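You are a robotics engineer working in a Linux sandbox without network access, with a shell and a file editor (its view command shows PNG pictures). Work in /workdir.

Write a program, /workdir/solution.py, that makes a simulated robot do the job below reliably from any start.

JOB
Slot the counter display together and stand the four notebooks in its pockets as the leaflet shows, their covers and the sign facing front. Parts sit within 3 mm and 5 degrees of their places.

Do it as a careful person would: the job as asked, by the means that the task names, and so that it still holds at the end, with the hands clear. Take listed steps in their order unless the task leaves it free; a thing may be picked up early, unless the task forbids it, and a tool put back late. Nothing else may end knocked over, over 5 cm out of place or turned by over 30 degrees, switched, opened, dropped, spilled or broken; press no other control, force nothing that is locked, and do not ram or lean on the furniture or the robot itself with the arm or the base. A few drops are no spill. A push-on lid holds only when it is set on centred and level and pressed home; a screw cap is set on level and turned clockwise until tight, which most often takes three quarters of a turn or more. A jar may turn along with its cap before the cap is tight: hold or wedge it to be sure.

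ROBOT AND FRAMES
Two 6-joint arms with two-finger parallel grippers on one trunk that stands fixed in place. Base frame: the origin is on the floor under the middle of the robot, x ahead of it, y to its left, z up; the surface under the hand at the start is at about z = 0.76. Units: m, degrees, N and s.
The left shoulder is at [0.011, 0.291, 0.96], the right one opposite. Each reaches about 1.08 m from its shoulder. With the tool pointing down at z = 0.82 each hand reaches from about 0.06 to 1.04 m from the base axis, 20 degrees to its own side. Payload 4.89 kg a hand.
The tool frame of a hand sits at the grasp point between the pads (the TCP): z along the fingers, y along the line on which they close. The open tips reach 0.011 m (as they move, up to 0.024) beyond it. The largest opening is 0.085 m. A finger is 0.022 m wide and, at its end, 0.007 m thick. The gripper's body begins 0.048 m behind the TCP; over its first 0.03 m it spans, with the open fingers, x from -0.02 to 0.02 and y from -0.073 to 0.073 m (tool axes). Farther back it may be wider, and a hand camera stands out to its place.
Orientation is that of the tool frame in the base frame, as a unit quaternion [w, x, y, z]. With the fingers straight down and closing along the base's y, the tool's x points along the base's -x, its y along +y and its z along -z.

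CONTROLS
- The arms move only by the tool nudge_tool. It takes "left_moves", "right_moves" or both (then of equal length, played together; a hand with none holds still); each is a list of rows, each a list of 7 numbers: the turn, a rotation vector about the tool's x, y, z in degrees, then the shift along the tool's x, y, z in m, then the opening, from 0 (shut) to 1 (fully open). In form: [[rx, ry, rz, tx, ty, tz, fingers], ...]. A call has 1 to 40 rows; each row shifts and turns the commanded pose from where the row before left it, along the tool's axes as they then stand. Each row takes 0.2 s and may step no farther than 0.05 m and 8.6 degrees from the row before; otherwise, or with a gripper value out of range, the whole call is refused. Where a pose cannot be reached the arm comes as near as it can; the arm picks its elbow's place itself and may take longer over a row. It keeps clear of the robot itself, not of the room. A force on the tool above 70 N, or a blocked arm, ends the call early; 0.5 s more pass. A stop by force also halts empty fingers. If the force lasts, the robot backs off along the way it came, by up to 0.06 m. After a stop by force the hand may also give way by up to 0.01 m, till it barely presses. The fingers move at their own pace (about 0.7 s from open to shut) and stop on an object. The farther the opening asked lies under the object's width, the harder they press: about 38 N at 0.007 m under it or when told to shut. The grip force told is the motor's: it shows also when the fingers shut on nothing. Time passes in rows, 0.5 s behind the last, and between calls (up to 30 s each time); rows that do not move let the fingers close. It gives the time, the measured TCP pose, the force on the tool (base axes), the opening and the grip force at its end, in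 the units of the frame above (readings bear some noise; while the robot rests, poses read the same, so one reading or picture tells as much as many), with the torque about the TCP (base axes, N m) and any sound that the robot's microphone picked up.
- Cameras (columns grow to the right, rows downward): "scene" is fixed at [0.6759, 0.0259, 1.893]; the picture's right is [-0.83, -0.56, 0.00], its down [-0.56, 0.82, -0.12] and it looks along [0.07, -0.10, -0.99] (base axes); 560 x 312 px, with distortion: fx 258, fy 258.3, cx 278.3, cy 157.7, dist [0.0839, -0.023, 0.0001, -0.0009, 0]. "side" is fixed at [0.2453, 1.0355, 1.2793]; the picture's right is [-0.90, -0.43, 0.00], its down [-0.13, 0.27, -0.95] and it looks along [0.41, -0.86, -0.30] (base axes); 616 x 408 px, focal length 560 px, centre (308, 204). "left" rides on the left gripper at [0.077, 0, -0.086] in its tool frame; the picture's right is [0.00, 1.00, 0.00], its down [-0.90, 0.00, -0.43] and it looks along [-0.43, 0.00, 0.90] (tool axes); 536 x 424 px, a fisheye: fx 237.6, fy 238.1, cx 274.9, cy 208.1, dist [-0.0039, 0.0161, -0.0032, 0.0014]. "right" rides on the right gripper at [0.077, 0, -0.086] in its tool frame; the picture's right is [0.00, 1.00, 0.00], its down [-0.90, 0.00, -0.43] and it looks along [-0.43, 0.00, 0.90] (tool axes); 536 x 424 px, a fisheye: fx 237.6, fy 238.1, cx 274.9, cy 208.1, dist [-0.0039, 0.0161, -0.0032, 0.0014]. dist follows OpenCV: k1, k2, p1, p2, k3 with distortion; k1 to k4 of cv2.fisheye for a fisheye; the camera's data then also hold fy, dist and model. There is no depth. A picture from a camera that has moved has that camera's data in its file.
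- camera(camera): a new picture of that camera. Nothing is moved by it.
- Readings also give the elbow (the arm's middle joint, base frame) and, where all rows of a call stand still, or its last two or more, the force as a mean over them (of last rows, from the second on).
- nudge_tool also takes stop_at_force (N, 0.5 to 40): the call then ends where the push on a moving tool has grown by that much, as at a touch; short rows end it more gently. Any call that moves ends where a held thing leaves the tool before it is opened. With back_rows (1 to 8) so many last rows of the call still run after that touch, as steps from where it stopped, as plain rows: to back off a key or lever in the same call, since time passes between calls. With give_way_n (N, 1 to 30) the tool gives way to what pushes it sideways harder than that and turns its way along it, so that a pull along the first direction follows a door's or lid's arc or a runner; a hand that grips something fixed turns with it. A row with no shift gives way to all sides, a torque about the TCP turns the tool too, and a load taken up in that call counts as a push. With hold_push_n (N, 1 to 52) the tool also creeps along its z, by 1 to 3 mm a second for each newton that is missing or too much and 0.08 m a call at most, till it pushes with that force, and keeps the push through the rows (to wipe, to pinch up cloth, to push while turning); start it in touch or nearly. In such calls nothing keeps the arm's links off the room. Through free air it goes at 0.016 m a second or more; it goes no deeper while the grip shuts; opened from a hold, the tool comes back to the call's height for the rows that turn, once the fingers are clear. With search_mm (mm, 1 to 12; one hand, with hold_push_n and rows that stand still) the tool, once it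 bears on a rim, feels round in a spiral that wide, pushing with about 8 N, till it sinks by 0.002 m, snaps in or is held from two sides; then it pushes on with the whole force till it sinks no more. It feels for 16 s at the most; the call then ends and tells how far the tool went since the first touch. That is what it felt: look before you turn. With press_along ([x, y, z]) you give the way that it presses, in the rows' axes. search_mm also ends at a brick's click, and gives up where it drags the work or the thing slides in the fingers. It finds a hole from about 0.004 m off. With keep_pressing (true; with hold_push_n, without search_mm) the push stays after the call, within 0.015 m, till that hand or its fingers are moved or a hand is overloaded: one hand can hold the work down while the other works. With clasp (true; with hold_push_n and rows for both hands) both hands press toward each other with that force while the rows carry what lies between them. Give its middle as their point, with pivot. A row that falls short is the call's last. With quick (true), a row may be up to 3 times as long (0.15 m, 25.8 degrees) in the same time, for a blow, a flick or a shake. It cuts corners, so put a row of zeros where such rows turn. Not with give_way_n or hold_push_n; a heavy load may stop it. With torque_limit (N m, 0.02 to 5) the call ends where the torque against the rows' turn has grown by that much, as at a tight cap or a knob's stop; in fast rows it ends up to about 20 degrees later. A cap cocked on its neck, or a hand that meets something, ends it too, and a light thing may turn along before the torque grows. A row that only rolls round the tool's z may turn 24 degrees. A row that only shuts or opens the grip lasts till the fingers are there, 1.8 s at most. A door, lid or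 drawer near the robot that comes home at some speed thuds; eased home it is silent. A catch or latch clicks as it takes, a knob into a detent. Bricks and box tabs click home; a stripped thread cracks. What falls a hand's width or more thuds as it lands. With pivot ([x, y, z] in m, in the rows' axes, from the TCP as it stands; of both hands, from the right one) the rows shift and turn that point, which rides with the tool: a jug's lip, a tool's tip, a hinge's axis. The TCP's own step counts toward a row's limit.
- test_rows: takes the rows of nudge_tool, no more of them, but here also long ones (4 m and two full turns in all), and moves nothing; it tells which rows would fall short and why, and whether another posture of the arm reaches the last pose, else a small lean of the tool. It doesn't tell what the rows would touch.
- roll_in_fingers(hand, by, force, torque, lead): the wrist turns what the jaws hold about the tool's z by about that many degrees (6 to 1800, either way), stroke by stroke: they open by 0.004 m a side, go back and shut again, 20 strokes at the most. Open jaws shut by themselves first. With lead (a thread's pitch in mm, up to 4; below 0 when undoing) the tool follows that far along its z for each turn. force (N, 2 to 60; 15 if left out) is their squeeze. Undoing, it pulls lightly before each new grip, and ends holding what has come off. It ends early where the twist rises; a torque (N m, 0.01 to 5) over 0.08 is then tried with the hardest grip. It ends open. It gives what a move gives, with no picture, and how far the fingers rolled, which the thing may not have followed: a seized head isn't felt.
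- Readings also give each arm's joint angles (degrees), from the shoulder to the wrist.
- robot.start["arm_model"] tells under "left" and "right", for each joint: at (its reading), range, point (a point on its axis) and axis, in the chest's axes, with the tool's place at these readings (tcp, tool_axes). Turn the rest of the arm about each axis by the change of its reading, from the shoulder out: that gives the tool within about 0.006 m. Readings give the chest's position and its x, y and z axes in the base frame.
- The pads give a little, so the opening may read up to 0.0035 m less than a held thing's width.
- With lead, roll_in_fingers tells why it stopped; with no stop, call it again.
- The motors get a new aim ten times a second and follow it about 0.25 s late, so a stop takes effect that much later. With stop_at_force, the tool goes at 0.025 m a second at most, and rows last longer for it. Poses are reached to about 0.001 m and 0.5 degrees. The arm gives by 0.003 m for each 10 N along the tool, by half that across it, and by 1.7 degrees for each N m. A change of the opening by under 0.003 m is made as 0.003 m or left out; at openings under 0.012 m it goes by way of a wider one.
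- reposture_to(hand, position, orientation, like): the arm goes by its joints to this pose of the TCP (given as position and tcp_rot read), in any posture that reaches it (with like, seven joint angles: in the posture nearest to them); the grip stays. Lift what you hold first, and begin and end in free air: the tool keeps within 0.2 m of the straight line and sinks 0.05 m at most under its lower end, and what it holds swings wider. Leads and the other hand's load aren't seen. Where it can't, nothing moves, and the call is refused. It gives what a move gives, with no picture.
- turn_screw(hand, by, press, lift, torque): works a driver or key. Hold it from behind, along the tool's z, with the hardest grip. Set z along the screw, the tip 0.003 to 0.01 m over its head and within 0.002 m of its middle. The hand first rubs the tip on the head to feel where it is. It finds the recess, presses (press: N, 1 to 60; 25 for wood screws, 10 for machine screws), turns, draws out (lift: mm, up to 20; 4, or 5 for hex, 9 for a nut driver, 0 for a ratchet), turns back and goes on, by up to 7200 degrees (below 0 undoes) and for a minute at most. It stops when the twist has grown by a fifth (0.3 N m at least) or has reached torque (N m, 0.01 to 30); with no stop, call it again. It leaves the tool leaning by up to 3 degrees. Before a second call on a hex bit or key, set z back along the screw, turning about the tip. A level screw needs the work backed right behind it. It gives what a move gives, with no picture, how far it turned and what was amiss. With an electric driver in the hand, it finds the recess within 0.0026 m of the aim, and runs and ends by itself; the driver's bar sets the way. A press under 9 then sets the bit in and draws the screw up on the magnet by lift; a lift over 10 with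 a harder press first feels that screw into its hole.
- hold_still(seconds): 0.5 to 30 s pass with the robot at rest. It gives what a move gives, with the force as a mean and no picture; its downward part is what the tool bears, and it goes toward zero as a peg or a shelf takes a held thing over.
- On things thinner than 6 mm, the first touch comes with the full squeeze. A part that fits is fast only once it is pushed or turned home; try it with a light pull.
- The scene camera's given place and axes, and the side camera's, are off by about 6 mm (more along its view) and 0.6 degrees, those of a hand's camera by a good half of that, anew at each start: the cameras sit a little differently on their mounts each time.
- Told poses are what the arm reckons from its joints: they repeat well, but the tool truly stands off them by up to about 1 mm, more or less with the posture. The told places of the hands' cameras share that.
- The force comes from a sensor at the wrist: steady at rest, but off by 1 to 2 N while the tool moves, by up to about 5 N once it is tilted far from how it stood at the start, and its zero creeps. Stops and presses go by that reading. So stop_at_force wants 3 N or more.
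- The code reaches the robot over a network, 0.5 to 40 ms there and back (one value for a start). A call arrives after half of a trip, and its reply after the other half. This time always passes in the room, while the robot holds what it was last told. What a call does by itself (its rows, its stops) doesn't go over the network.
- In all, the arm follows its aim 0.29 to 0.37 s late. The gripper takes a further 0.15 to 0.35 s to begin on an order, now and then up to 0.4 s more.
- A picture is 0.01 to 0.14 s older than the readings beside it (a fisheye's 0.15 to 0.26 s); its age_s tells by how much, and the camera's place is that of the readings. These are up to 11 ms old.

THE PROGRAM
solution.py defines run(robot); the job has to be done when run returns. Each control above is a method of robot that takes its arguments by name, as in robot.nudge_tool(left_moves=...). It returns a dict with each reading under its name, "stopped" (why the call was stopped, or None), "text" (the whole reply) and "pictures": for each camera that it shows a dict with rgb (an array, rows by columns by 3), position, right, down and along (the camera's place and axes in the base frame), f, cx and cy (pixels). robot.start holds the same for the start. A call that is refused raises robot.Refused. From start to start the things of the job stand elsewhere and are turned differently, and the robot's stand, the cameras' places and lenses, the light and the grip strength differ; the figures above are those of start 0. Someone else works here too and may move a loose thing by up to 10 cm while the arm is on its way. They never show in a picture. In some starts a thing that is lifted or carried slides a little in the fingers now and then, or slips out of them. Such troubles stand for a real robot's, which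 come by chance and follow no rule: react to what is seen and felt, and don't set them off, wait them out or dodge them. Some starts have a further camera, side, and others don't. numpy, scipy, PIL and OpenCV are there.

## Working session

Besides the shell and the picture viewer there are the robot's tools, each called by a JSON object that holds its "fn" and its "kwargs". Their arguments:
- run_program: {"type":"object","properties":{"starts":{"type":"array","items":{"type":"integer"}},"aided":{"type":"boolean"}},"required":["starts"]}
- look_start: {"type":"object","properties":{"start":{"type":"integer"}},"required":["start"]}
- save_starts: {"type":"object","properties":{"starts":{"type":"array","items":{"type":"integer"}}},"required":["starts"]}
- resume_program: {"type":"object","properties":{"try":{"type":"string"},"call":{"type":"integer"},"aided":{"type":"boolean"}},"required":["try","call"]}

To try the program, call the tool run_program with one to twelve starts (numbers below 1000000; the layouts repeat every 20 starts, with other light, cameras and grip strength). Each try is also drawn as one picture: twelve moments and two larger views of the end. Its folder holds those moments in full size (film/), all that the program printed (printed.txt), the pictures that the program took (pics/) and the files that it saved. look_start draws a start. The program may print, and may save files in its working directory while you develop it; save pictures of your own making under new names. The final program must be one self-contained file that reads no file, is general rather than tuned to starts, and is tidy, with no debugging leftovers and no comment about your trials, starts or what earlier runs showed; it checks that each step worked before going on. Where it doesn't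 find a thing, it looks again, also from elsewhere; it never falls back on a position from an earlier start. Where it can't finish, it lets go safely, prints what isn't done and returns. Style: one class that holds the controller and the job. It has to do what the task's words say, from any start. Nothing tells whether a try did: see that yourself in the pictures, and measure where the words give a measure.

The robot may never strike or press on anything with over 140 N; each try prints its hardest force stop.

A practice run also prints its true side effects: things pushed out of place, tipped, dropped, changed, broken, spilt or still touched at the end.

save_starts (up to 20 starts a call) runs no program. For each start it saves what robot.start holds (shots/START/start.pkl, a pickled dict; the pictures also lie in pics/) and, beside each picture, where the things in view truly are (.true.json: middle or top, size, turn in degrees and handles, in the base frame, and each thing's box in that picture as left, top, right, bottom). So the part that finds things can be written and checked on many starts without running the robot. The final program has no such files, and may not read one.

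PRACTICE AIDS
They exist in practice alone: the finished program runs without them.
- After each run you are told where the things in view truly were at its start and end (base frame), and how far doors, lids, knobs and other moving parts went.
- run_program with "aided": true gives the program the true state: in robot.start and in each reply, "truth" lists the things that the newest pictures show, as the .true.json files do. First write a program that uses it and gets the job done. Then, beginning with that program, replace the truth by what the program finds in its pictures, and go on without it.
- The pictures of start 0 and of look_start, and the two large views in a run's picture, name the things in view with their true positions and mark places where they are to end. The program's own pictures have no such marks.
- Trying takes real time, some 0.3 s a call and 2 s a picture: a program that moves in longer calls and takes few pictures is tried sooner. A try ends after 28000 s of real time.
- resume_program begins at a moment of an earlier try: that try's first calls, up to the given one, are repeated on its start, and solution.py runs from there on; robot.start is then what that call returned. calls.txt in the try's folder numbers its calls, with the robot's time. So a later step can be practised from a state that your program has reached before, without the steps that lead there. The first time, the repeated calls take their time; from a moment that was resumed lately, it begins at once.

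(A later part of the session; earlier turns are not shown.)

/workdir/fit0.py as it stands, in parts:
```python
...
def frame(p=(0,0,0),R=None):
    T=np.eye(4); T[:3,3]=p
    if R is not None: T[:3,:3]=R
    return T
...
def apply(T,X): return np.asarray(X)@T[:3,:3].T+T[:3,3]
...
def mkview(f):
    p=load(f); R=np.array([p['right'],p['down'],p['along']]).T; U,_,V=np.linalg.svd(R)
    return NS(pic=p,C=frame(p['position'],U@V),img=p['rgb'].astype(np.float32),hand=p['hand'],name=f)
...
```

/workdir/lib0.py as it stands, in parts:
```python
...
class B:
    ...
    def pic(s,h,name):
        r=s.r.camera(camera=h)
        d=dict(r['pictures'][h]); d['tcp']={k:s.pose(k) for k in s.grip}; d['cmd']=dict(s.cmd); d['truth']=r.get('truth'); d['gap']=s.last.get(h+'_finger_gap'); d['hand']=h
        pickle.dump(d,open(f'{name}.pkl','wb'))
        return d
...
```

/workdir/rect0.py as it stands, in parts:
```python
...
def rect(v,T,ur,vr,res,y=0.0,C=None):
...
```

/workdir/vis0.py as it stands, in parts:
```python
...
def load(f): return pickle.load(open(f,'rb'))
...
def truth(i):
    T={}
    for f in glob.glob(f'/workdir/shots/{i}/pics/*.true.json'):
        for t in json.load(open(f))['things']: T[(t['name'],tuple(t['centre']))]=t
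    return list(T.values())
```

View /workdir/v/a.png

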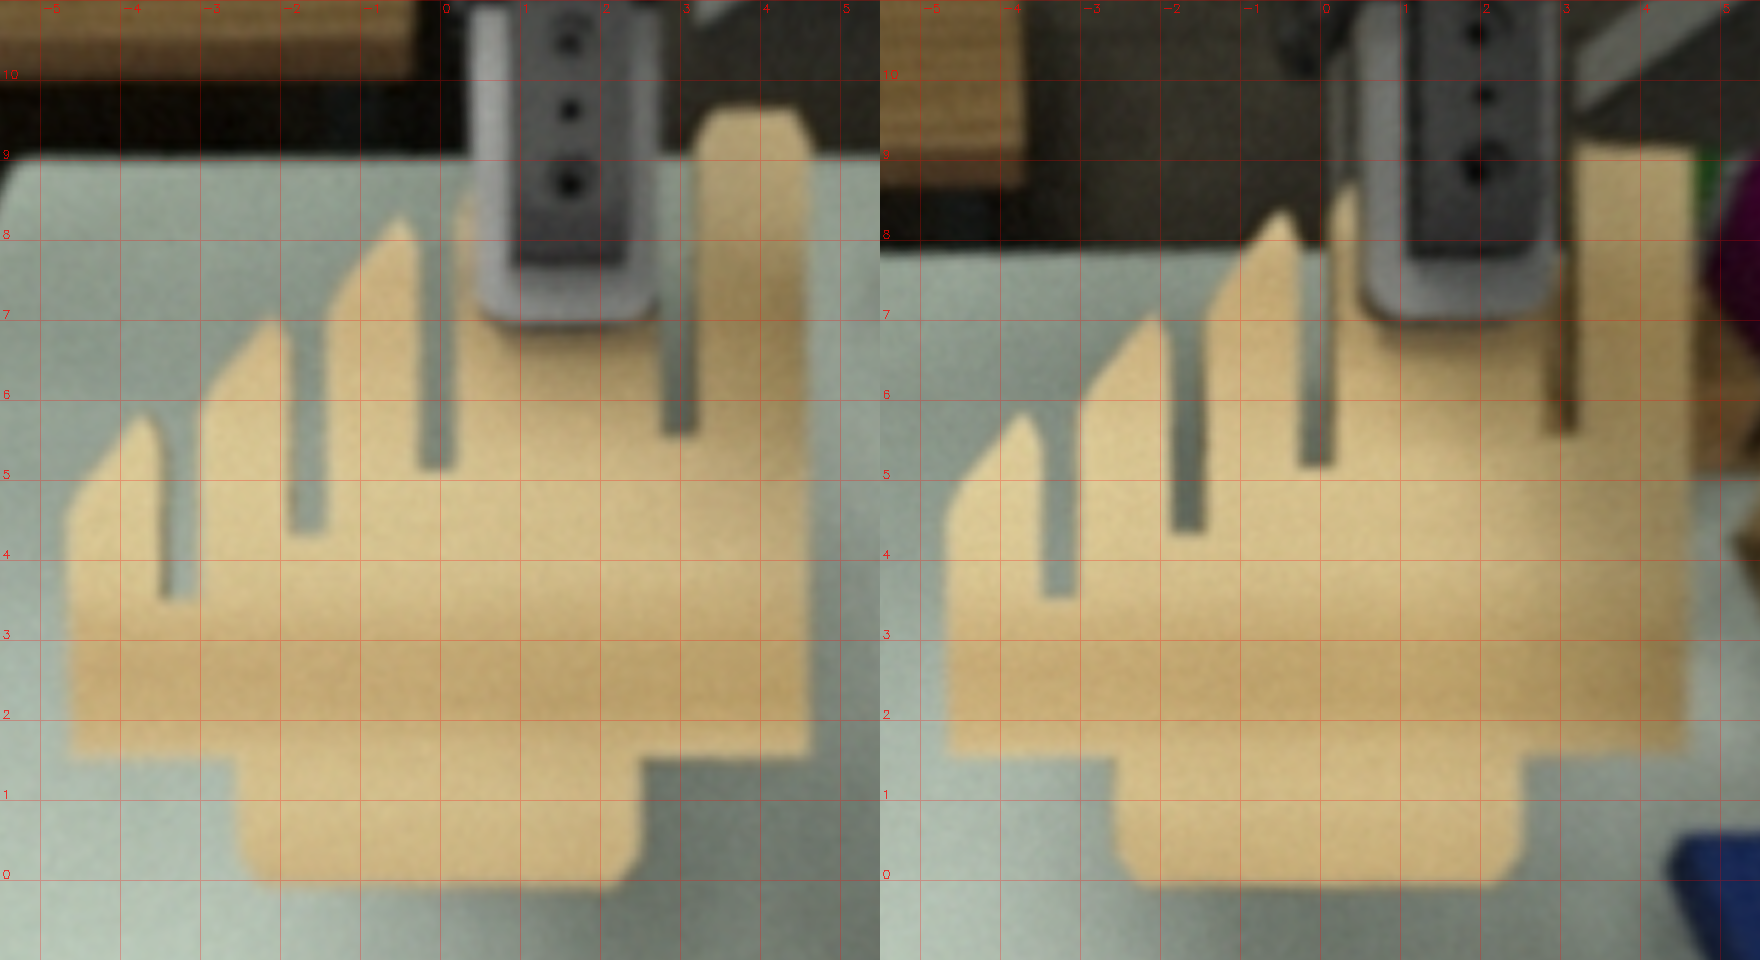

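```bash
cd /workdir; python3 -c "
from rect0 import *
R='runs/004_start9/'
ims=[]
for n,h in (('low',0.055),('med',0.08),('tall',0.105)):
    v=mkview(R+n+'_face1.pkl'); T=frame(*v.pic['tcp']['left'])@frame((0,0,h),np.diag([-1,1,-1]))
    ims.append(rect(v,T,(-0.128,-0.07),(0.115,-0.01),0.000125,-0.002))
v=mkview(R+'ch_up.pkl'); 
v=mkview(R+'cal_right_10.pkl'); T=frame((0.8,-0.2,0.768),Rot.from_euler('z',5,degrees=True).as_matrix())
ims.append(rect(v,T,(-0.015,0.055),(0.115,-0.01),0.000125,0.002))
cv2.imwrite('v/a.png',np.hstack(ims))
"
```

```text
(no output)
```

View /workdir/v/a.png

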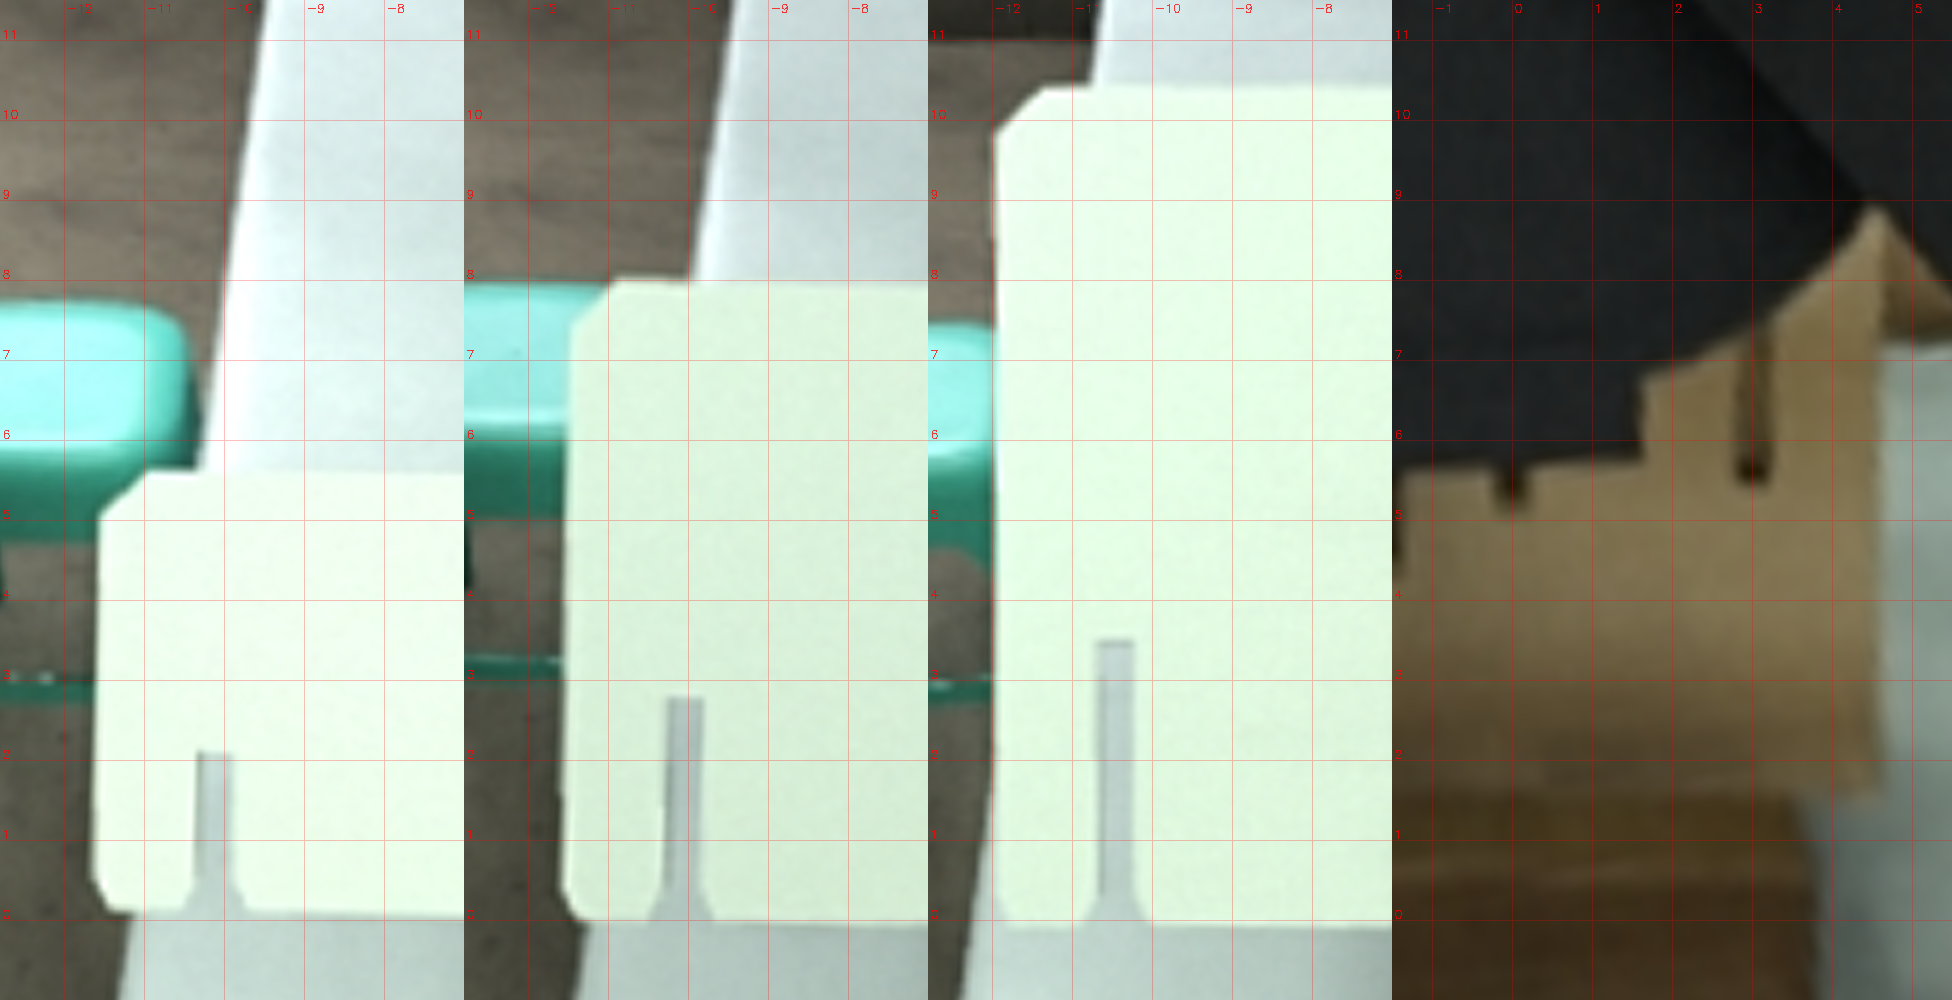

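```bash
cd /workdir; mkdir -p src; cat > src/a_geo.py <<'EOF'
"""Slot the counter display together and stand the four notebooks in its pockets.

The kit is modelled as extruded outlines. The hand cameras are calibrated on the display's
base; racks and parts are found by their colours and measured by their edges. One hand
sets each part while the other watches, and every step is checked in new pictures.
"""
from types import SimpleNamespace as Record

import cv2
import numpy as np
from scipy.spatial.transform import Rotation

MM = 0.001
DEG = np.pi / 180
HANDS = ("left", "right")
OTHER = {"left": "right", "right": "left"}
SIDE = {"left": 1, "right": -1}
TABLE = 0.76
FULL_GAP = 0.0853
UP = np.array([0.0, 0.0, 1.0])


# ---------------------------------------------------------------- poses

def frame(place=(0, 0, 0), axes=None):
    pose = np.eye(4)
    pose[:3, 3] = place
    if axes is not None:
        pose[:3, :3] = axes
    return pose


def shift(x=0.0, y=0.0, z=0.0):
    return frame((x, y, z))


def turn(axis, degrees):
    return frame(axes=Rotation.from_euler(axis, degrees, degrees=True).as_matrix())


def inverse(pose):
    return frame(-pose[:3, :3].T @ pose[:3, 3], pose[:3, :3].T)


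def carry(pose, points):
    """Points moved by a pose, or by each pose of a stack."""
    if pose.ndim == 3:
        return points @ pose[:, :3, :3].transpose(0, 2, 1) + pose[:, None, :3, 3]
    return np.asarray(points) @ pose[:3, :3].T + pose[:3, 3]


def to_pose(step):
    """Pose (or stack of poses) from shifts followed by rotation vectors."""
    step = np.asarray(step, float)
    pose = np.zeros(step.shape[:-1] + (4, 4))
    pose[..., :3, :3] = Rotation.from_rotvec(step[..., 3:]).as_matrix()
    pose[..., :3, 3] = step[..., :3]
    pose[..., 3, 3] = 1
    return pose


def to_step(pose):
    return np.r_[pose[:3, 3], Rotation.from_matrix(pose[:3, :3]).as_rotvec()]


def apart(first, second):
    """Distance (m) and angle (degrees) between two poses."""
    step = to_step(inverse(first) @ second)
    return np.linalg.norm(step[:3]), np.linalg.norm(step[3:]) / DEG


def between(first, second, share):
    return first @ to_pose(to_step(inverse(first) @ second) * share)


def unit(vectors):
    return vectors / (np.linalg.norm(vectors, axis=-1, keepdims=True) + 1e-12)


def spread(shifts, turns):
    """Six standard deviations from mm and degrees."""
    return np.r_[np.broadcast_to(shifts, 3) * MM, np.broadcast_to(turns, 3) * DEG]


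def lattice(*axes):
    return np.stack(np.meshgrid(*axes, indexing="ij"), -1).reshape(-1, len(axes))


def around(limit, step):
    count = int(round(limit / step))
    return np.arange(-count, count + 1) * step


def middles(low, high, step):
    count = max(1, int(round((high - low) / step)))
    return low + (np.arange(count) + 0.5) * (high - low) / count


DOWN = frame(axes=np.diag([-1.0, 1.0, -1.0]))


# ---------------------------------------------------------------- shapes

CELL = 0.25 * MM
RIM = 12


def solid(outline, y0, y1):
    """An outline in x and z (counter-clockwise) extruded along y, with its distance field."""
    low, high = outline.min(0), outline.max(0)
    field = None
    if len(outline) > 4:
        size = np.ceil((high - low) / CELL).astype(int) + 2 * RIM + 1
        mask = np.zeros(size[::-1], np.uint8)
        cv2.fillPoly(mask, [np.round((outline - low) / CELL).astype(np.int32) + RIM], 1)
        outside = cv2.distanceTransform(1 - mask, cv2.DIST_L2, 5)
        field = (outside - np.maximum(cv2.distanceTransform(mask, cv2.DIST_L2, 5) - 1, 0)) * CELL
    return Record(low=np.array([low[0], y0, low[1]]), high=np.array([high[0], y1, high[1]]),
                  field=field)


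def outline_distance(block, x, z):
    rows, columns = block.field.shape
    column = np.clip((x - block.low[0]) / CELL + RIM + 0.5, 0, columns - 1).astype(int)
    row = np.clip((z - block.low[2]) / CELL + RIM + 0.5, 0, rows - 1).astype(int)
    return block.field[row, column]


def solid_distance(block, points):
    beyond = np.maximum(block.low - points, points - block.high)
    flat = np.maximum(beyond[..., 0], beyond[..., 2])
    if block.field is not None:
        flat = np.maximum(flat, outline_distance(block, points[..., 0], points[..., 2]))
    corner = np.hypot(np.maximum(beyond[..., 0], 0), np.maximum(beyond[..., 2], 0))
    flat = np.where(flat > 0, np.maximum(flat, corner), flat)
    across = beyond[..., 1]
    return (np.hypot(np.maximum(flat, 0), np.maximum(across, 0))
            + np.minimum(np.maximum(flat, across), 0))


def edge_samples(start, end, normal, other_normal, step=3 * MM):
    """Rows of point, direction and the two faces' normals along one edge."""
    start, end = np.asarray(start, float), np.asarray(end, float)
    length = np.linalg.norm(end - start)
    way = (end - start) / length
    return [[start + way * along, way, normal, other_normal]
            for along in middles(0.5 * MM, length - 0.5 * MM, step)]


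def prism(outline_mm, y0_mm, y1_mm, colour, rim_colour=None):
    """A shape: solids, samples along the edges, and coloured samples on the faces."""
    outline, y0, y1 = np.array(outline_mm, float) * MM, y0_mm * MM, y1_mm * MM
    block = solid(outline, y0, y1)
    corners = np.insert(outline, 1, 0, axis=1)
    ways = unit(np.roll(corners, -1, 0) - corners)
    outward = np.stack([ways[:, 2], ways[:, 1], -ways[:, 0]], 1)
    across = np.array([0.0, 1.0, 0.0])
    step = 5 * MM
    edges, skin, colours = [], [], []
    for i, (a, b) in enumerate(zip(corners, np.roll(corners, -1, 0))):
        edges += edge_samples(a + y0 * across, b + y0 * across, outward[i], -across)
        edges += edge_samples(a + y1 * across, b + y1 * across, outward[i], across)
        if outward[i] @ ways[i - 1] > 0.3:
            edges += edge_samples(a + y0 * across, a + y1 * across, outward[i], outward[i - 1])
        for along, y in lattice(middles(0, np.linalg.norm(b - a), step), middles(y0, y1, step)):
            skin.append([a + along * ways[i] + y * across, outward[i]])
            colours.append(rim_colour or colour)
    for x, z in lattice(middles(block.low[0], block.high[0], step),
                        middles(block.low[2], block.high[2], step)):
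        if block.field is None or outline_distance(block, x, z) < -MM:
            skin += [[(x, y0, z), -across], [(x, y1, z), across]]
            colours += [colour, colour]
    return Record(solids=[block], edges=np.array(edges), skin=np.array(skin),
                  colours=np.array(colours))


def box(x, y, z, colour, rim_colour=None):
    return prism([(x[0], z[0]), (x[1], z[0]), (x[1], z[1]), (x[0], z[1])], *y, colour, rim_colour)


def joined(*shapes):
    return Record(solids=[block for shape in shapes for block in shape.solids],
                  edges=np.concatenate([shape.edges for shape in shapes]),
                  skin=np.concatenate([shape.skin for shape in shapes]),
                  colours=np.concatenate([shape.colours for shape in shapes]))


# ---------------------------------------------------------------- the kit (mm)

BASE_TOP = 20
RISER_TOP = 50
TAB = 16
HALF_SLOT = 2.3
CHEEK_PLACES = (103, 0, -103)
CHEEK_SLOTS = {"low panel": (-32, 20), "medium panel": (-16, 28), "tall panel": (0, 36),
               "sign": (30, 40)}
PANEL_HEIGHTS = {"low panel": 55, "medium panel": 80, "tall panel": 105, "sign": 225}
POCKETS = {"green": (-24, -51.5, BASE_TOP), "red": (-24, 51.5, BASE_TOP),
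           "purple": (-8, -51.5, RISER_TOP), "orange": (-8, 51.5, RISER_TOP)}
RACK_FLOOR = 8


def base_shape():
    shape = joined(box((-60, 60), (-125, 125), (0, BASE_TOP), "blue"),
                   box((-11.8, -4.2), (14.5, 88.5), (BASE_TOP, RISER_TOP), "wood"),
                   box((-11.8, -4.2), (-88.5, -14.5), (BASE_TOP, RISER_TOP), "wood"))
    slots = []
    for y in CHEEK_PLACES:
        corners = MM * np.array([(-25.3, y - HALF_SLOT, BASE_TOP), (25.3, y - HALF_SLOT, BASE_TOP),
                                 (25.3, y + HALF_SLOT, BASE_TOP), (-25.3, y + HALF_SLOT, BASE_TOP)])
        for a, b in zip(corners, np.roll(corners, -1, 0)):
            slots += edge_samples(a, b, UP, UP)
    shape.edges = np.concatenate([shape.edges, slots])
    return shape


def cheek_shape():
    def top(x):
        return min(96, 50 + 0.762 * (x + 46))

    outline = [(-46, TAB), (-25, TAB), (-25, 4), (-22.5, 0), (22.5, 0), (25, 4), (25, TAB),
               (46, TAB), (46, 92), (44, 96)]
    for x, depth in reversed(CHEEK_SLOTS.values()):
        back, front = x + HALF_SLOT, x - HALF_SLOT
        outline += [(back + 2, top(back)), (back, top(back) - 4), (back, TAB + depth),
                    (front, TAB + depth), (front, top(front) - 4), (front - 2, top(front))]
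    return prism(outline + [(-44, 50), (-46, 46)], -2, 2, "wood")


def panel_shape(name):
    height, depth = PANEL_HEIGHTS[name], CHEEK_SLOTS[name][1]
    outline = [(-118, 4), (-116, 0)]
    for x in sorted(CHEEK_PLACES):
        left, right = x - HALF_SLOT, x + HALF_SLOT
        outline += [(left - 2, 0), (left, 4), (left, depth), (right, depth), (right, 4),
                    (right + 2, 0)]
    outline += [(116, 0), (118, 4), (118, height - 6), (112, height), (-112, height),
                (-118, height - 6)]
    return prism(outline, -2, 2, "blue" if name == "sign" else "white")


def notebook_shape(colour):
    """A notebook; its spiral hides the edges on the left."""
    shape = box((-47, 47), (-3.5, 3.5), (0, 146), colour, "white")
    shape.edges = shape.edges[shape.edges[:, 0, 0] > -38 * MM]
    shape.colours[shape.skin[:, 0, 0] < -38 * MM] = "any"
    return shape


def rack_shape(half_width, half_length, height, seats, half_gap):
    """A wooden floor with blocks between the seats."""
    walls = [seats[0] - 15] + [y + s * half_gap for y in seats for s in (-1, 1)] + [seats[-1] + 15]
    floor = box((-half_width, half_width), (-half_length, half_length), (0, RACK_FLOOR), "wood")
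    return joined(floor, *[box((-half_width, half_width), ends, (RACK_FLOOR, height), "wood")
                           for ends in zip(walls[::2], walls[1::2])])
EOF
cat > src/b_robot.py <<'EOF'


# ---------------------------------------------------------------- the robot's body

def finger_tip(gap):
    """How far the finger tips reach beyond the TCP at this opening."""
    return -0.033 + np.sqrt(0.0575 ** 2 - (gap / 2 - 0.0057) ** 2)


def gripper_balls(gap):
    """The hand with its camera as balls (x, y, z, radius) in the tool frame."""
    tip, pad = finger_tip(gap), gap / 2
    knuckle = np.array([pad + 0.0075, tip - 0.0445])
    hinge = knuckle + (0.018, -0.0065)
    swing = 0.8 * (1 - gap / FULL_GAP) - 0.12
    crank = np.array([0.0306 + 0.0317 * np.cos(swing), -0.0835 + 0.0317 * np.sin(swing)])
    links = [((pad + 0.0037, tip - 0.0037), (pad + 0.0037, tip - 0.034), 0.011, 0.0042),
             ((pad + 0.007, tip - 0.011), knuckle + (0.005, 0), 0.0085, 0.005),
             (knuckle, hinge, 0.0135, 0.0075),
             ((0.0132, -0.0775), knuckle, 0.0195, 0.0068),
             (hinge, crank, 0.0135, 0.0075),
             ((0.0306, -0.0835), crank, 0.0135, 0.0095)]
    balls = []
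    for start, end, half_width, radius in links:
        count = int(np.linalg.norm(np.subtract(end, start)) / (1.3 * radius)) + 2
        inner = half_width - 0.8 * radius
        for y, z in np.linspace(start, end, count):
            for x in np.linspace(-inner, inner, int(2 * inner / (1.4 * radius)) + 2):
                balls += [(x, y, z, radius), (x, -y, z, radius)]
    balls += [(x, y, -0.077, 0.0145) for x, y in lattice((-0.017, 0, 0.017), around(0.018, 0.009))]
    balls += [(0, 0, z, 0.042) for z in (-0.108, -0.125, -0.15)]
    balls += [(-0.03, 0, -0.125, 0.032), (0.055, 0, -0.115, 0.015), (0.086, 0, -0.104, 0.027)]
    return np.array(balls)


def arm_geometry(model, chest):
    """Joint axes and link sizes of an arm with three parallel joints between two others."""
    used = [i for i, axis in enumerate(model["axis"]) if np.linalg.norm(axis) > 0.5]
    points = carry(chest, np.array(model["point"])[used])
    axes = unit(np.array(model["axis"])[used] @ chest[:3, :3].T)
    u, _, v = np.linalg.svd(np.array(model["tool_axes"]).T)
    tool = chest @ frame(model["tcp"], u @ v)
    normal = axes[1]
    wrist = points[5] + tool[:3, 2] * ((points[4] - points[5]) @ tool[:3, 2])
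    in_plane = np.eye(3) - np.outer(normal, normal)
    upper, lower = in_plane @ (points[2] - points[1]), in_plane @ (points[3] - points[2])
    return Record(used=used, points=points, axes=axes, tool=tool, upper=upper, lower=lower,
                  at=np.array(model["at"])[used] * DEG, limits=np.array(model["range"])[used] * DEG,
                  wrist=wrist, hand=(tool[:3, 3] - wrist) @ tool[:3, 2],
                  offset=(wrist - points[0]) @ normal, knuckle=(wrist - points[3]) @ axes[4])


def forward(arm, joints):
    """Tool poses and the links' balls for a stack of joint angles."""
    pose = np.tile(np.eye(4), (len(joints), 1, 1))
    stages = []
    for i in range(6):
        step = to_pose(np.outer(joints[:, i] - arm.at[i], np.r_[0, 0, 0, arm.axes[i]]))
        step[:, :3, 3] = arm.points[i] - step[:, :3, :3] @ arm.points[i]
        pose = pose @ step
        stages.append(pose)
    point, normal, down = arm.points, arm.axes[1], arm.tool[:3, 2]
    outward = normal * np.sign(arm.offset)
    elbow = point[1] + arm.upper
    links = [(1, point[1], elbow, 7, 0.065), (2, elbow, point[2], 2, 0.07),
             (2, point[2], point[3], 8, 0.05),
             (2, point[3] - 0.03 * outward, point[4], 4, 0.052),
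             (3, point[4] - 0.025 * np.sign(arm.knuckle) * arm.axes[4], arm.wrist, 4, 0.052),
             (4, arm.wrist - 0.025 * down, arm.wrist + 0.06 * down, 3, 0.052)]
    balls = [np.concatenate([carry(stages[stage], np.linspace(a, b, count)),
                             np.full((len(joints), count, 1), radius)], 2)
             for stage, a, b, count, radius in links]
    return pose @ arm.tool, np.concatenate(balls, 1)


def angle_about(axis, first, second):
    along = np.sum(first * axis, -1) * np.sum(second * axis, -1)
    return np.arctan2(np.sum(np.cross(first, second) * axis, -1),
                      np.sum(first * second, -1) - along)


def spun(axis, angles, vectors):
    return Rotation.from_rotvec(axis * angles[:, None]).apply(vectors)


def solve_joints(arm, poses):
    """Joint angles (in the posture of the start) for a stack of tool poses, and their ease.

    The ease is the least distance, in degrees, from a joint's limit or a singular posture;
    it is negative where the pose is out of reach."""
    axes, down = arm.axes, poses[:, :3, 2]
    wrist = poses[:, :3, 3] - arm.hand * down

    def heading(place):
        offset = place - arm.points[0]
        radius = np.linalg.norm(np.cross(offset, axes[0]), axis=-1)
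        side = np.sign(np.cross(axes[0], arm.lower) @ axes[1])
        return (angle_about(axes[0], arm.wrist - arm.points[0], offset)
                - side * np.arcsin(np.clip(arm.offset / radius, -1, 1)))

    pan = heading(wrist) - heading(arm.wrist)
    wrist = spun(axes[0], -pan, wrist - arm.points[0]) + arm.points[0]
    down, across = spun(axes[0], -pan, down), spun(axes[0], -pan, poses[:, :3, 0])
    normal, down0 = axes[1], arm.tool[:3, 2]
    swivel = unit(np.cross(normal, down)) * np.sign(np.cross(normal, down0) @ axes[4])
    reach = wrist - arm.knuckle * swivel - arm.points[1]
    reach -= np.outer(reach @ normal, normal)
    a, b = np.linalg.norm(arm.upper), np.linalg.norm(arm.lower)
    cosine = (np.sum(reach ** 2, 1) - a * a - b * b) / (2 * a * b)
    bend0 = angle_about(axes[2], arm.upper, arm.lower)
    bend = np.sign(bend0) * np.arccos(np.clip(cosine, -1, 1)) - bend0
    lift = angle_about(normal, arm.upper + spun(axes[2], bend, arm.lower), reach)
    pitch = angle_about(normal, axes[4], swivel)
    nod = (pitch - lift - bend * (axes[2] @ normal)) * (axes[3] @ normal)
    down, across = spun(normal, -pitch, down), spun(normal, -pitch, across)
    wag = angle_about(axes[4], down0, down)
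    roll = angle_about(axes[5], arm.tool[:3, 0], spun(axes[4], -wag, across))
    centre = arm.limits.mean(1)
    joints = arm.at + np.stack([pan, lift, bend, nod, wag, roll], 1)
    joints = (joints - centre + np.pi) % (2 * np.pi) - np.pi + centre
    ease = np.minimum(joints - arm.limits[:, 0], arm.limits[:, 1] - joints).min(1) / DEG
    ease = np.minimum(ease, np.arccos(np.abs(down0 @ normal * 0 + np.cos(joints[:, 4]))) / DEG - 12)
    return joints, np.where(cosine < 1, ease, -1)
EOF
cat > t_ik.py <<'EOF'
exec(open('src/a_geo.py').read()+open('src/b_robot.py').read())
from vis0 import load
np.set_printoptions(precision=2,suppress=True,linewidth=160)
for st in (0,9):
  d=load(f'shots/{st}/start.pkl')
  for h in HANDS:
    arm=arm_geometry(d['arm_model'][h],frame(d['chest position'],np.array(d['chest axes']).T))
    rng=np.random.default_rng(0)
    q=arm.at+rng.uniform(-1,1,(500,6))*[0.8,0.5,1.0,1.0,1.0,2.0]
    T,B=forward(arm,q); q2,e=solve_joints(arm,T)
    T2,_=forward(arm,q2)
    print(h,arm.hand,arm.offset,arm.knuckle,np.percentile(np.abs(q2-q).max(1)/DEG,[50,90,99]),np.percentile(np.linalg.norm(T2[:,:3,3]-T[:,:3,3],axis=1)*1000,[50,90,99]))
    if st==9:
        import glob
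        for f in sorted(glob.glob('runs/004_start9/cal_%s_*.pkl'%h))[:0]: pass
print(len(gripper_balls(0.004)),B.shape)
q,e=solve_joints(arm,np.array([frame((0.865,0.12,0.87))@turn('y',-t)@DOWN for t in (0,20,30,45,60)])); print(q/DEG,e)
EOF
python3 t_ik.py
```

```text
left 0.2420150872530198 -0.1340134760771719 0.10005473899862065 [0.01 0.01 0.03] [0.05 0.06 0.07]
right 0.24203557525830405 0.13395349758741668 -0.1000534675824251 [0.01 0.01 0.74] [0.05 0.06 0.07]
left 0.2420343528332265 -0.13404643970838975 0.09999606428966783 [0.01 0.02 0.09] [0.08 0.09 0.09]
right 0.2420350828033975 0.13400770347982685 -0.10003776645055154 [ 0.01  0.01 23.37] [0.04 0.06 0.07]
253 (500, 28, 4)
[[ 25.91  79.98  -0.    79.98  90.    25.89]
 [ 28.24  72.41  20.74 110.93  99.32  26.77]
 [ 29.45  66.86  36.78 130.33 104.23  26.04]
 [ 31.17  65.72  48.15 154.43 111.47  23.14]
 [ 32.61  69.65  50.91 176.14 117.82  17.73]] [-1.   18.74 34.78 46.15 42.35]
```

```bash
cd /workdir; sed -i 's/    ease = np.minimum(ease, np.arccos(np.abs(down0 @ normal \* 0 + np.cos(joints\[:, 4\]))) \/ DEG - 12)/    ease = np.minimum(ease, np.arccos(np.abs(np.cos(joints[:, 4]))) \/ DEG - 12)/' src/b_robot.py; cat > src/c_vis.py <<'EOF'


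# ---------------------------------------------------------------- pictures

def project(lens, points):
    """Pixels of points given in the axes of a fisheye camera."""
    radius = np.hypot(points[..., 0], points[..., 1]) + 1e-12
    angle = np.arctan2(radius, points[..., 2])
    square, k = angle * angle, lens["dist"]
    scale = angle * (1 + square * (k[0] + square * (k[1] + square * (k[2] + square * k[3])))) / radius
    return np.stack([lens["f"] * points[..., 0] * scale + lens["cx"],
                     lens["fy"] * points[..., 1] * scale + lens["cy"]], -1)


def in_picture(lens, pixels):
    rows, columns = lens["rgb"].shape[:2]
    x, y = pixels[..., 0], pixels[..., 1]
    return ((x > 4) & (x < columns - 5) & (y > 4) & (y < rows - 5)
            & (np.hypot(x - lens["cx"], y - lens["cy"]) < 1.07 * lens["f"]))


def hidden(eye, points, bodies, balls):
    """Which points the bodies or the balls hide from the eye."""
    covered = np.zeros(len(points), bool)
    for body in bodies:
        local = inverse(body.pose)
        start = carry(local, eye)
        rays = carry(local, points) - start
        rays[np.abs(rays) < 1e-9] = 1e-9
        for block in body.shape.solids:
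            near, far = (block.low + CELL - start) / rays, (block.high - CELL - start) / rays
            enter = np.maximum(np.minimum(near, far).max(1), 0)
            leave = np.minimum(np.maximum(near, far).min(1), 1)
            hit = np.nonzero(enter < leave)[0]
            if block.field is not None and len(hit):
                along = enter[hit, None] + (leave - enter)[hit, None] * np.linspace(0, 1, 24)
                depth = outline_distance(block, start[0] + along * rays[hit, :1],
                                         start[2] + along * rays[hit, 2:])
                hit = hit[(depth < -1.5 * CELL).any(1)]
            covered[hit] = True
    centres, radii = balls[:, :3] - eye, balls[:, 3]
    square = np.sum(centres ** 2, 1) - radii ** 2
    centres, square = centres[square > 0], square[square > 0]
    free = np.nonzero(~covered)[0]
    lengths = np.linalg.norm(points[free] - eye, axis=1)
    along = unit(points[free] - eye) @ centres.T
    covered[free] = ((along > np.sqrt(square)) & (along < lengths[:, None])).any(1)
    return covered
EOF
cat > devlib.py <<'EOF'
import glob,json,pickle
def load(f): return pickle.load(open(f,'rb'))
def truth(i):
    T={}
    for f in glob.glob(f'/workdir/shots/{i}/pics/*.true.json'):
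        for t in json.load(open(f))['things']: T[(t['name'],tuple(t['centre']))]=t
    return list(T.values())
BASES={0:(0.85,-0.08),2:(0.80,-0.08),9:(0.75,-0.03),10:(0.8,0.02),12:(0.75,0.07)}
def true_racks(i):
    T=truth(i); g=lambda w:[t for t in T if w in t['name']]
    b=g('base'); b=b[0]['centre'][:2] if b else BASES[i]
    out={'base':frame((*b,TABLE))}
    def rack(c,yaw): return frame((c[0],c[1],TABLE))@turn('z',yaw)
    ch=sorted(g('plywood cheek'),key=lambda t:t['centre'][1]); d=np.subtract(ch[2]['centre'],ch[0]['centre'])
    out['cheek rack']=rack(ch[1]['centre'],np.degrees(np.arctan2(d[1],d[0]))-90)
    a,c=np.array(g('low')[0]['centre']),np.array(g('tall')[0]['centre']); d=c-a
    out['panel rack']=rack(a+0.75*d,np.degrees(np.arctan2(d[1],d[0]))-90)
    a,c=np.array(g('green')[0]['centre']),np.array(g('orange')[0]['centre']); d=c-a
    out['notebook rack']=rack(a+0.5*d,np.degrees(np.arctan2(d[1],d[0]))-90)
    return out
def mosaic(ims,cols):
    h=max(i.shape[0] for i in ims); w=max(i.shape[1] for i in ims)
    ims=[cv2.copyMakeBorder(i,0,h-i.shape[0],0,w-i.shape[1],0) for i in ims]
    while len(ims)%cols: ims.append(ims[0]*0)
    return np.vstack([np.hstack(ims[i:i+cols]) for i in range(0,len(ims),cols)])
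np.set_printoptions(precision=2,suppress=True,linewidth=170)
EOF
cat > t_col.py <<'EOF'
exec(open('src/a_geo.py').read()+open('src/b_robot.py').read()+open('src/c_vis.py').read()+open('devlib.py').read())
S4=(-75,-25,25,75)
SH={'base':base_shape(),'cheek':cheek_shape(),'cheek rack':rack_shape(33,64,26,(-40,0,40),2.5),'panel rack':rack_shape(85,99,30,S4,2.5),'notebook rack':rack_shape(50,99,43,S4,4)}
for n in PANEL_HEIGHTS: SH[n]=panel_shape(n)
for n in POCKETS: SH[n]=notebook_shape(n)
def world(R):
    B=[Record(name=k,shape=SH[k],pose=v) for k,v in R.items()]
    for y in (-40,0,40): B.append(Record(name='cheek',shape=SH['cheek'],pose=R['cheek rack']@shift(0,y*MM,0.008)))
    for y,n in zip(S4,PANEL_HEIGHTS): B.append(Record(name=n,shape=SH[n],pose=R['panel rack']@shift(0,y*MM,0.008)))
    for y,n in zip(S4,('green','purple','red','orange')): B.append(Record(name=n,shape=SH[n],pose=R['notebook rack']@shift(0,y*MM,0.008)))
    return B
def cam(p):
    U,_,V=np.linalg.svd(np.array([p['right'],p['down'],p['along']]).T); return frame(p['position'],U@V)
if __name__=='__main__':
    MT=load('mount9.pkl'); R=true_racks(9); B=world(R); ims=[]
    for f,h,sc in (('003_start9/ch0','right',1.6),('003_start9/ch1','right',1.6),('004_start9/ch_open','right',1.6),('004_start9/low_open','left',1.6)):
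        p=load('runs/'+f+'.pkl'); C=cam(p)@MT[h]; tcp=p['tcp'][h] if isinstance(p['tcp'],dict) else p['tcp']
        balls=gripper_balls(p['gap']); balls=balls[balls[:,0]<0.04]; balls[:,:3]=carry(frame(*tcp),balls[:,:3])
        im=cv2.resize(p['rgb'][:,:,::-1],None,fx=sc,fy=sc,interpolation=cv2.INTER_CUBIC)
        v,u=np.mgrid[0:424:3,0:536:3]; x=(u-p['cx'])/p['f']; y=(v-p['cy'])/p['f']; th=np.hypot(x,y)
        P=carry(C,np.stack([x*np.sin(th)/th,y*np.sin(th)/th,np.cos(th)],-1).reshape(-1,3)); hd=hidden(C[:3,3],P,[],balls)
        for q in ((project(p,carry(inverse(C),P[hd]))+0.5)*sc-0.5): cv2.circle(im,(int(q[0]),int(q[1])),0,(0,255,0),-1)
        for b in B:
            X=carry(b.pose,b.shape.edges[:,0]); X=X[~hidden(C[:3,3],X,B,balls)]
            for q in (project(p,carry(inverse(C),X))+0.5)*sc-0.5: cv2.circle(im,(int(q[0]*16),int(q[1]*16)),10,(0,0,255),-1,cv2.LINE_AA,4)
        ims.append(im[::-1,::-1])
    cv2.imwrite('v/a.png',mosaic(ims,2))
EOF
python3 t_col.py
```

```text
(no output)
```

View /workdir/v/a.png

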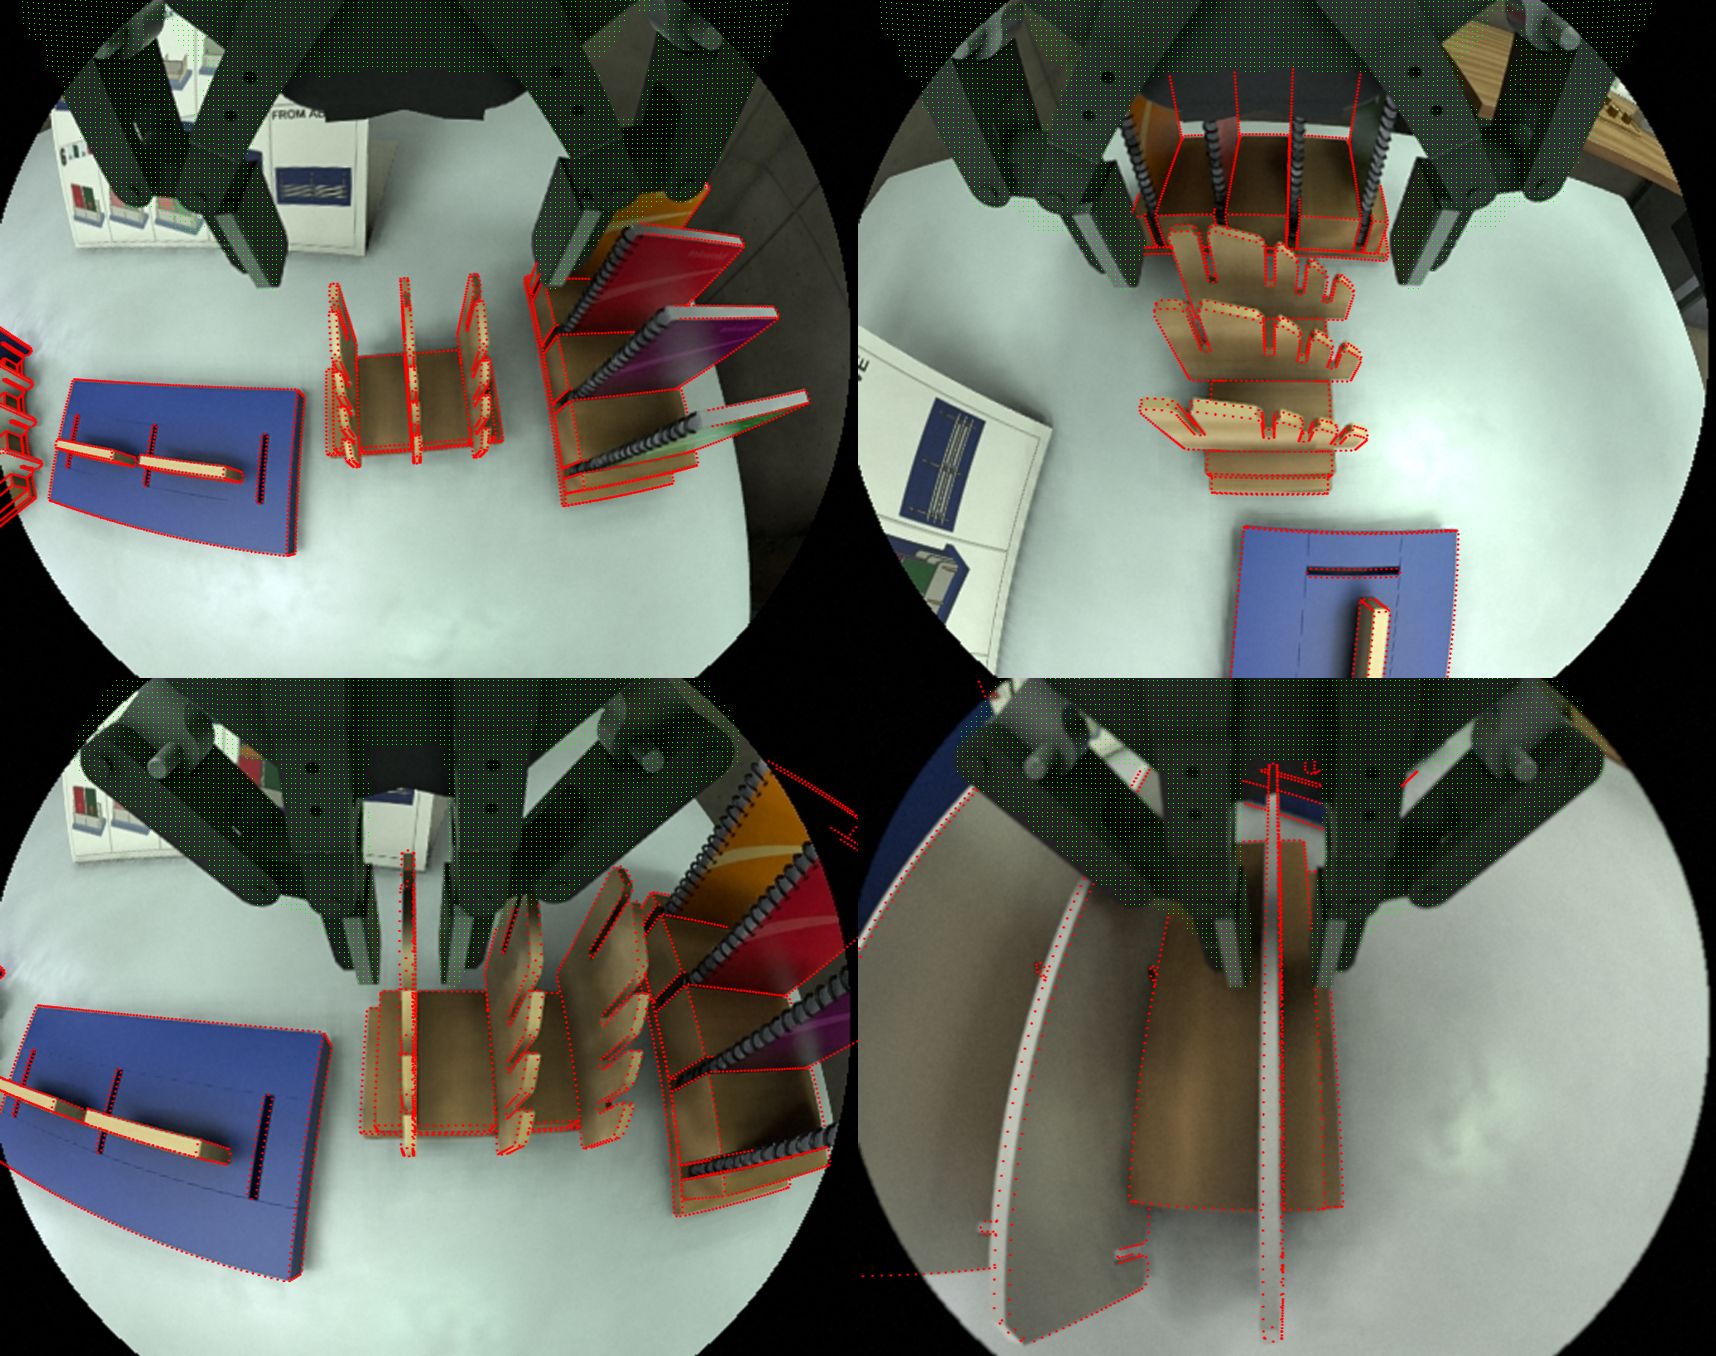

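```bash
cd /workdir; python3 - <<'EOF'
s=open('src/b_robot.py').read()
s=s.replace("""    balls += [(x, y, -0.077, 0.0145) for x, y in lattice((-0.017, 0, 0.017), around(0.018, 0.009))]
""","""    balls += [(0.029 * np.cos(a), 0.029 * np.sin(a), -0.071, 0.012) for a in np.arange(16) * np.pi / 8]
    balls.append((0, 0, -0.085, 0.027))
""")
open('src/b_robot.py','w').write(s)
EOF
cat > t_col2.py <<'EOF'
__name__='x'
exec(open('t_col.py').read())
data={}
for i in range(20):
    d=load(f'shots/{i}/start.pkl'); B=world(true_racks(i))
    for h in HANDS:
        p=d['pictures'][h]; C=cam(p); q=d[h+'_tcp_rot']
        balls=gripper_balls(0.0853); balls=balls[balls[:,0]<0.05]; balls[:,3]+=0.004; balls[:,:3]=carry(frame(d[h+'_position'],Rotation.from_quat(np.roll(q,-1)).as_matrix()),balls[:,:3])
        X=np.c_[lattice(np.arange(0.5,0.9,0.02),np.arange(-0.3,0.4,0.02)),np.full(20*35,0.76)]
        X=X[~hidden(C[:3,3],X,B,balls)]; u=project(p,carry(inverse(C),X)); u=u[in_picture(p,u)].round().astype(int)
        c=p['rgb'][u[:,1],u[:,0]].astype(float); white=np.median(c,0)
        if i%3==0: print(i,h,white,np.percentile(c.sum(1)/white.sum(),[5,95]))
        data.setdefault('table',[]).append(c/white)
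        for b in B:
            X=carry(b.pose,b.shape.skin[:,0]); N=b.shape.skin[:,1]@b.pose[:3,:3].T
            k=~hidden(C[:3,3],X,B,balls)&(np.sum(N*unit(C[:3,3]-X),1)>0.3)
            u=project(p,carry(inverse(C),X)); k&=in_picture(p,u); u=u.round().astype(int)
            for col in set(b.shape.colours):
                kk=k&(b.shape.colours==col)
                data.setdefault(col+('-rack' if 'rack' in b.name else ''),[]).append(p['rgb'][u[kk,1],u[kk,0]]/white)
im=np.zeros((700,1400,3),np.uint8)
for k,v in data.items():
    c=np.concatenate(v); hsv=cv2.cvtColor(c[None].astype(np.float32),cv2.COLOR_RGB2HSV)[0]
    H=hsv[:,0]; H=np.where(H>340,H-360,H) if k in('red','orange','wood','wood-rack') else H
    print('%10s'%k,len(c),'H',np.percentile(H,[10,25,50,75,90]).round(),'S',np.percentile(hsv[:,1],[10,25,50,75,90]),'V',np.percentile(hsv[:,2],[10,50,90]))
EOF
python3 t_col2.py
```

```text
0 left [196.  205.5 192. ] [0.87 1.12]
0 right [218. 230. 223.] [0.83 1.07]
3 left [205. 219. 205.] [0.79 1.06]
3 right [223. 230. 222.] [0.74 1.06]
6 left [153.  161.  145.5] [0.84 1.1 ]
6 right [177. 187. 171.] [0.57 1.25]
9 left [162.  172.  160.5] [0.8  1.21]
9 right [180. 201. 191.] [0.82 1.16]
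12 left [184. 187. 170.] [0.71 1.12]
12 right [194. 196. 180.] [0.63 1.19]
15 left [155. 167. 157.] [0.72 1.25]
15 right [136. 153. 148.] [0.61 1.18]
18 left [186. 196. 184.] [0.77 1.1 ]
18 right [192. 197. 187.] [0.67 1.17]
     table 17356 H [ 36.  85. 188. 276. 320.] S [0.01 0.01 0.01 0.02 0.03] V [0.83 1.01 1.13]
      wood 23411 H [28. 30. 32. 35. 40.] S [0.21 0.35 0.43 0.49 0.55] V [0.46 0.68 1.01]
      blue 69157 H [226. 227. 228. 230. 236.] S [0.18 0.47 0.6  0.65 0.68] V [0.41 0.58 0.73]
 wood-rack 48146 H [26. 28. 30. 33. 35.] S [0.23 0.4  0.48 0.53 0.58] V [0.4  0.61 0.79]
     white 42748 H [ 17.  25.  31.  39. 231.] S [0.05 0.08 0.11 0.15 0.2 ] V [0.6  0.83 1.06]
       any 6734 H [ 13.  26.  53. 324. 354.] S [0.05 0.15 0.34 0.54 0.74] V [0.3  0.46 0.75]
     green 8610 H [115. 123. 126. 129. 130.] S [0.34 0.45 0.55 0.66 0.71] V [0.38 0.47 0.63]
    purple 6809 H [315. 317. 319. 324. 332.] S [0.25 0.61 0.78 0.88 0.93] V [0.28 0.38 0.56]
       red 7171 H [-7. -6. -4. -3.  0.] S [0.49 0.76 0.86 0.91 0.93] V [0.5  0.73 0.92]
    orange 5707 H [25. 28. 30. 31. 32.] S [0.49 0.75 0.91 0.98 1.  ] V [0.56 0.82 0.97]
```

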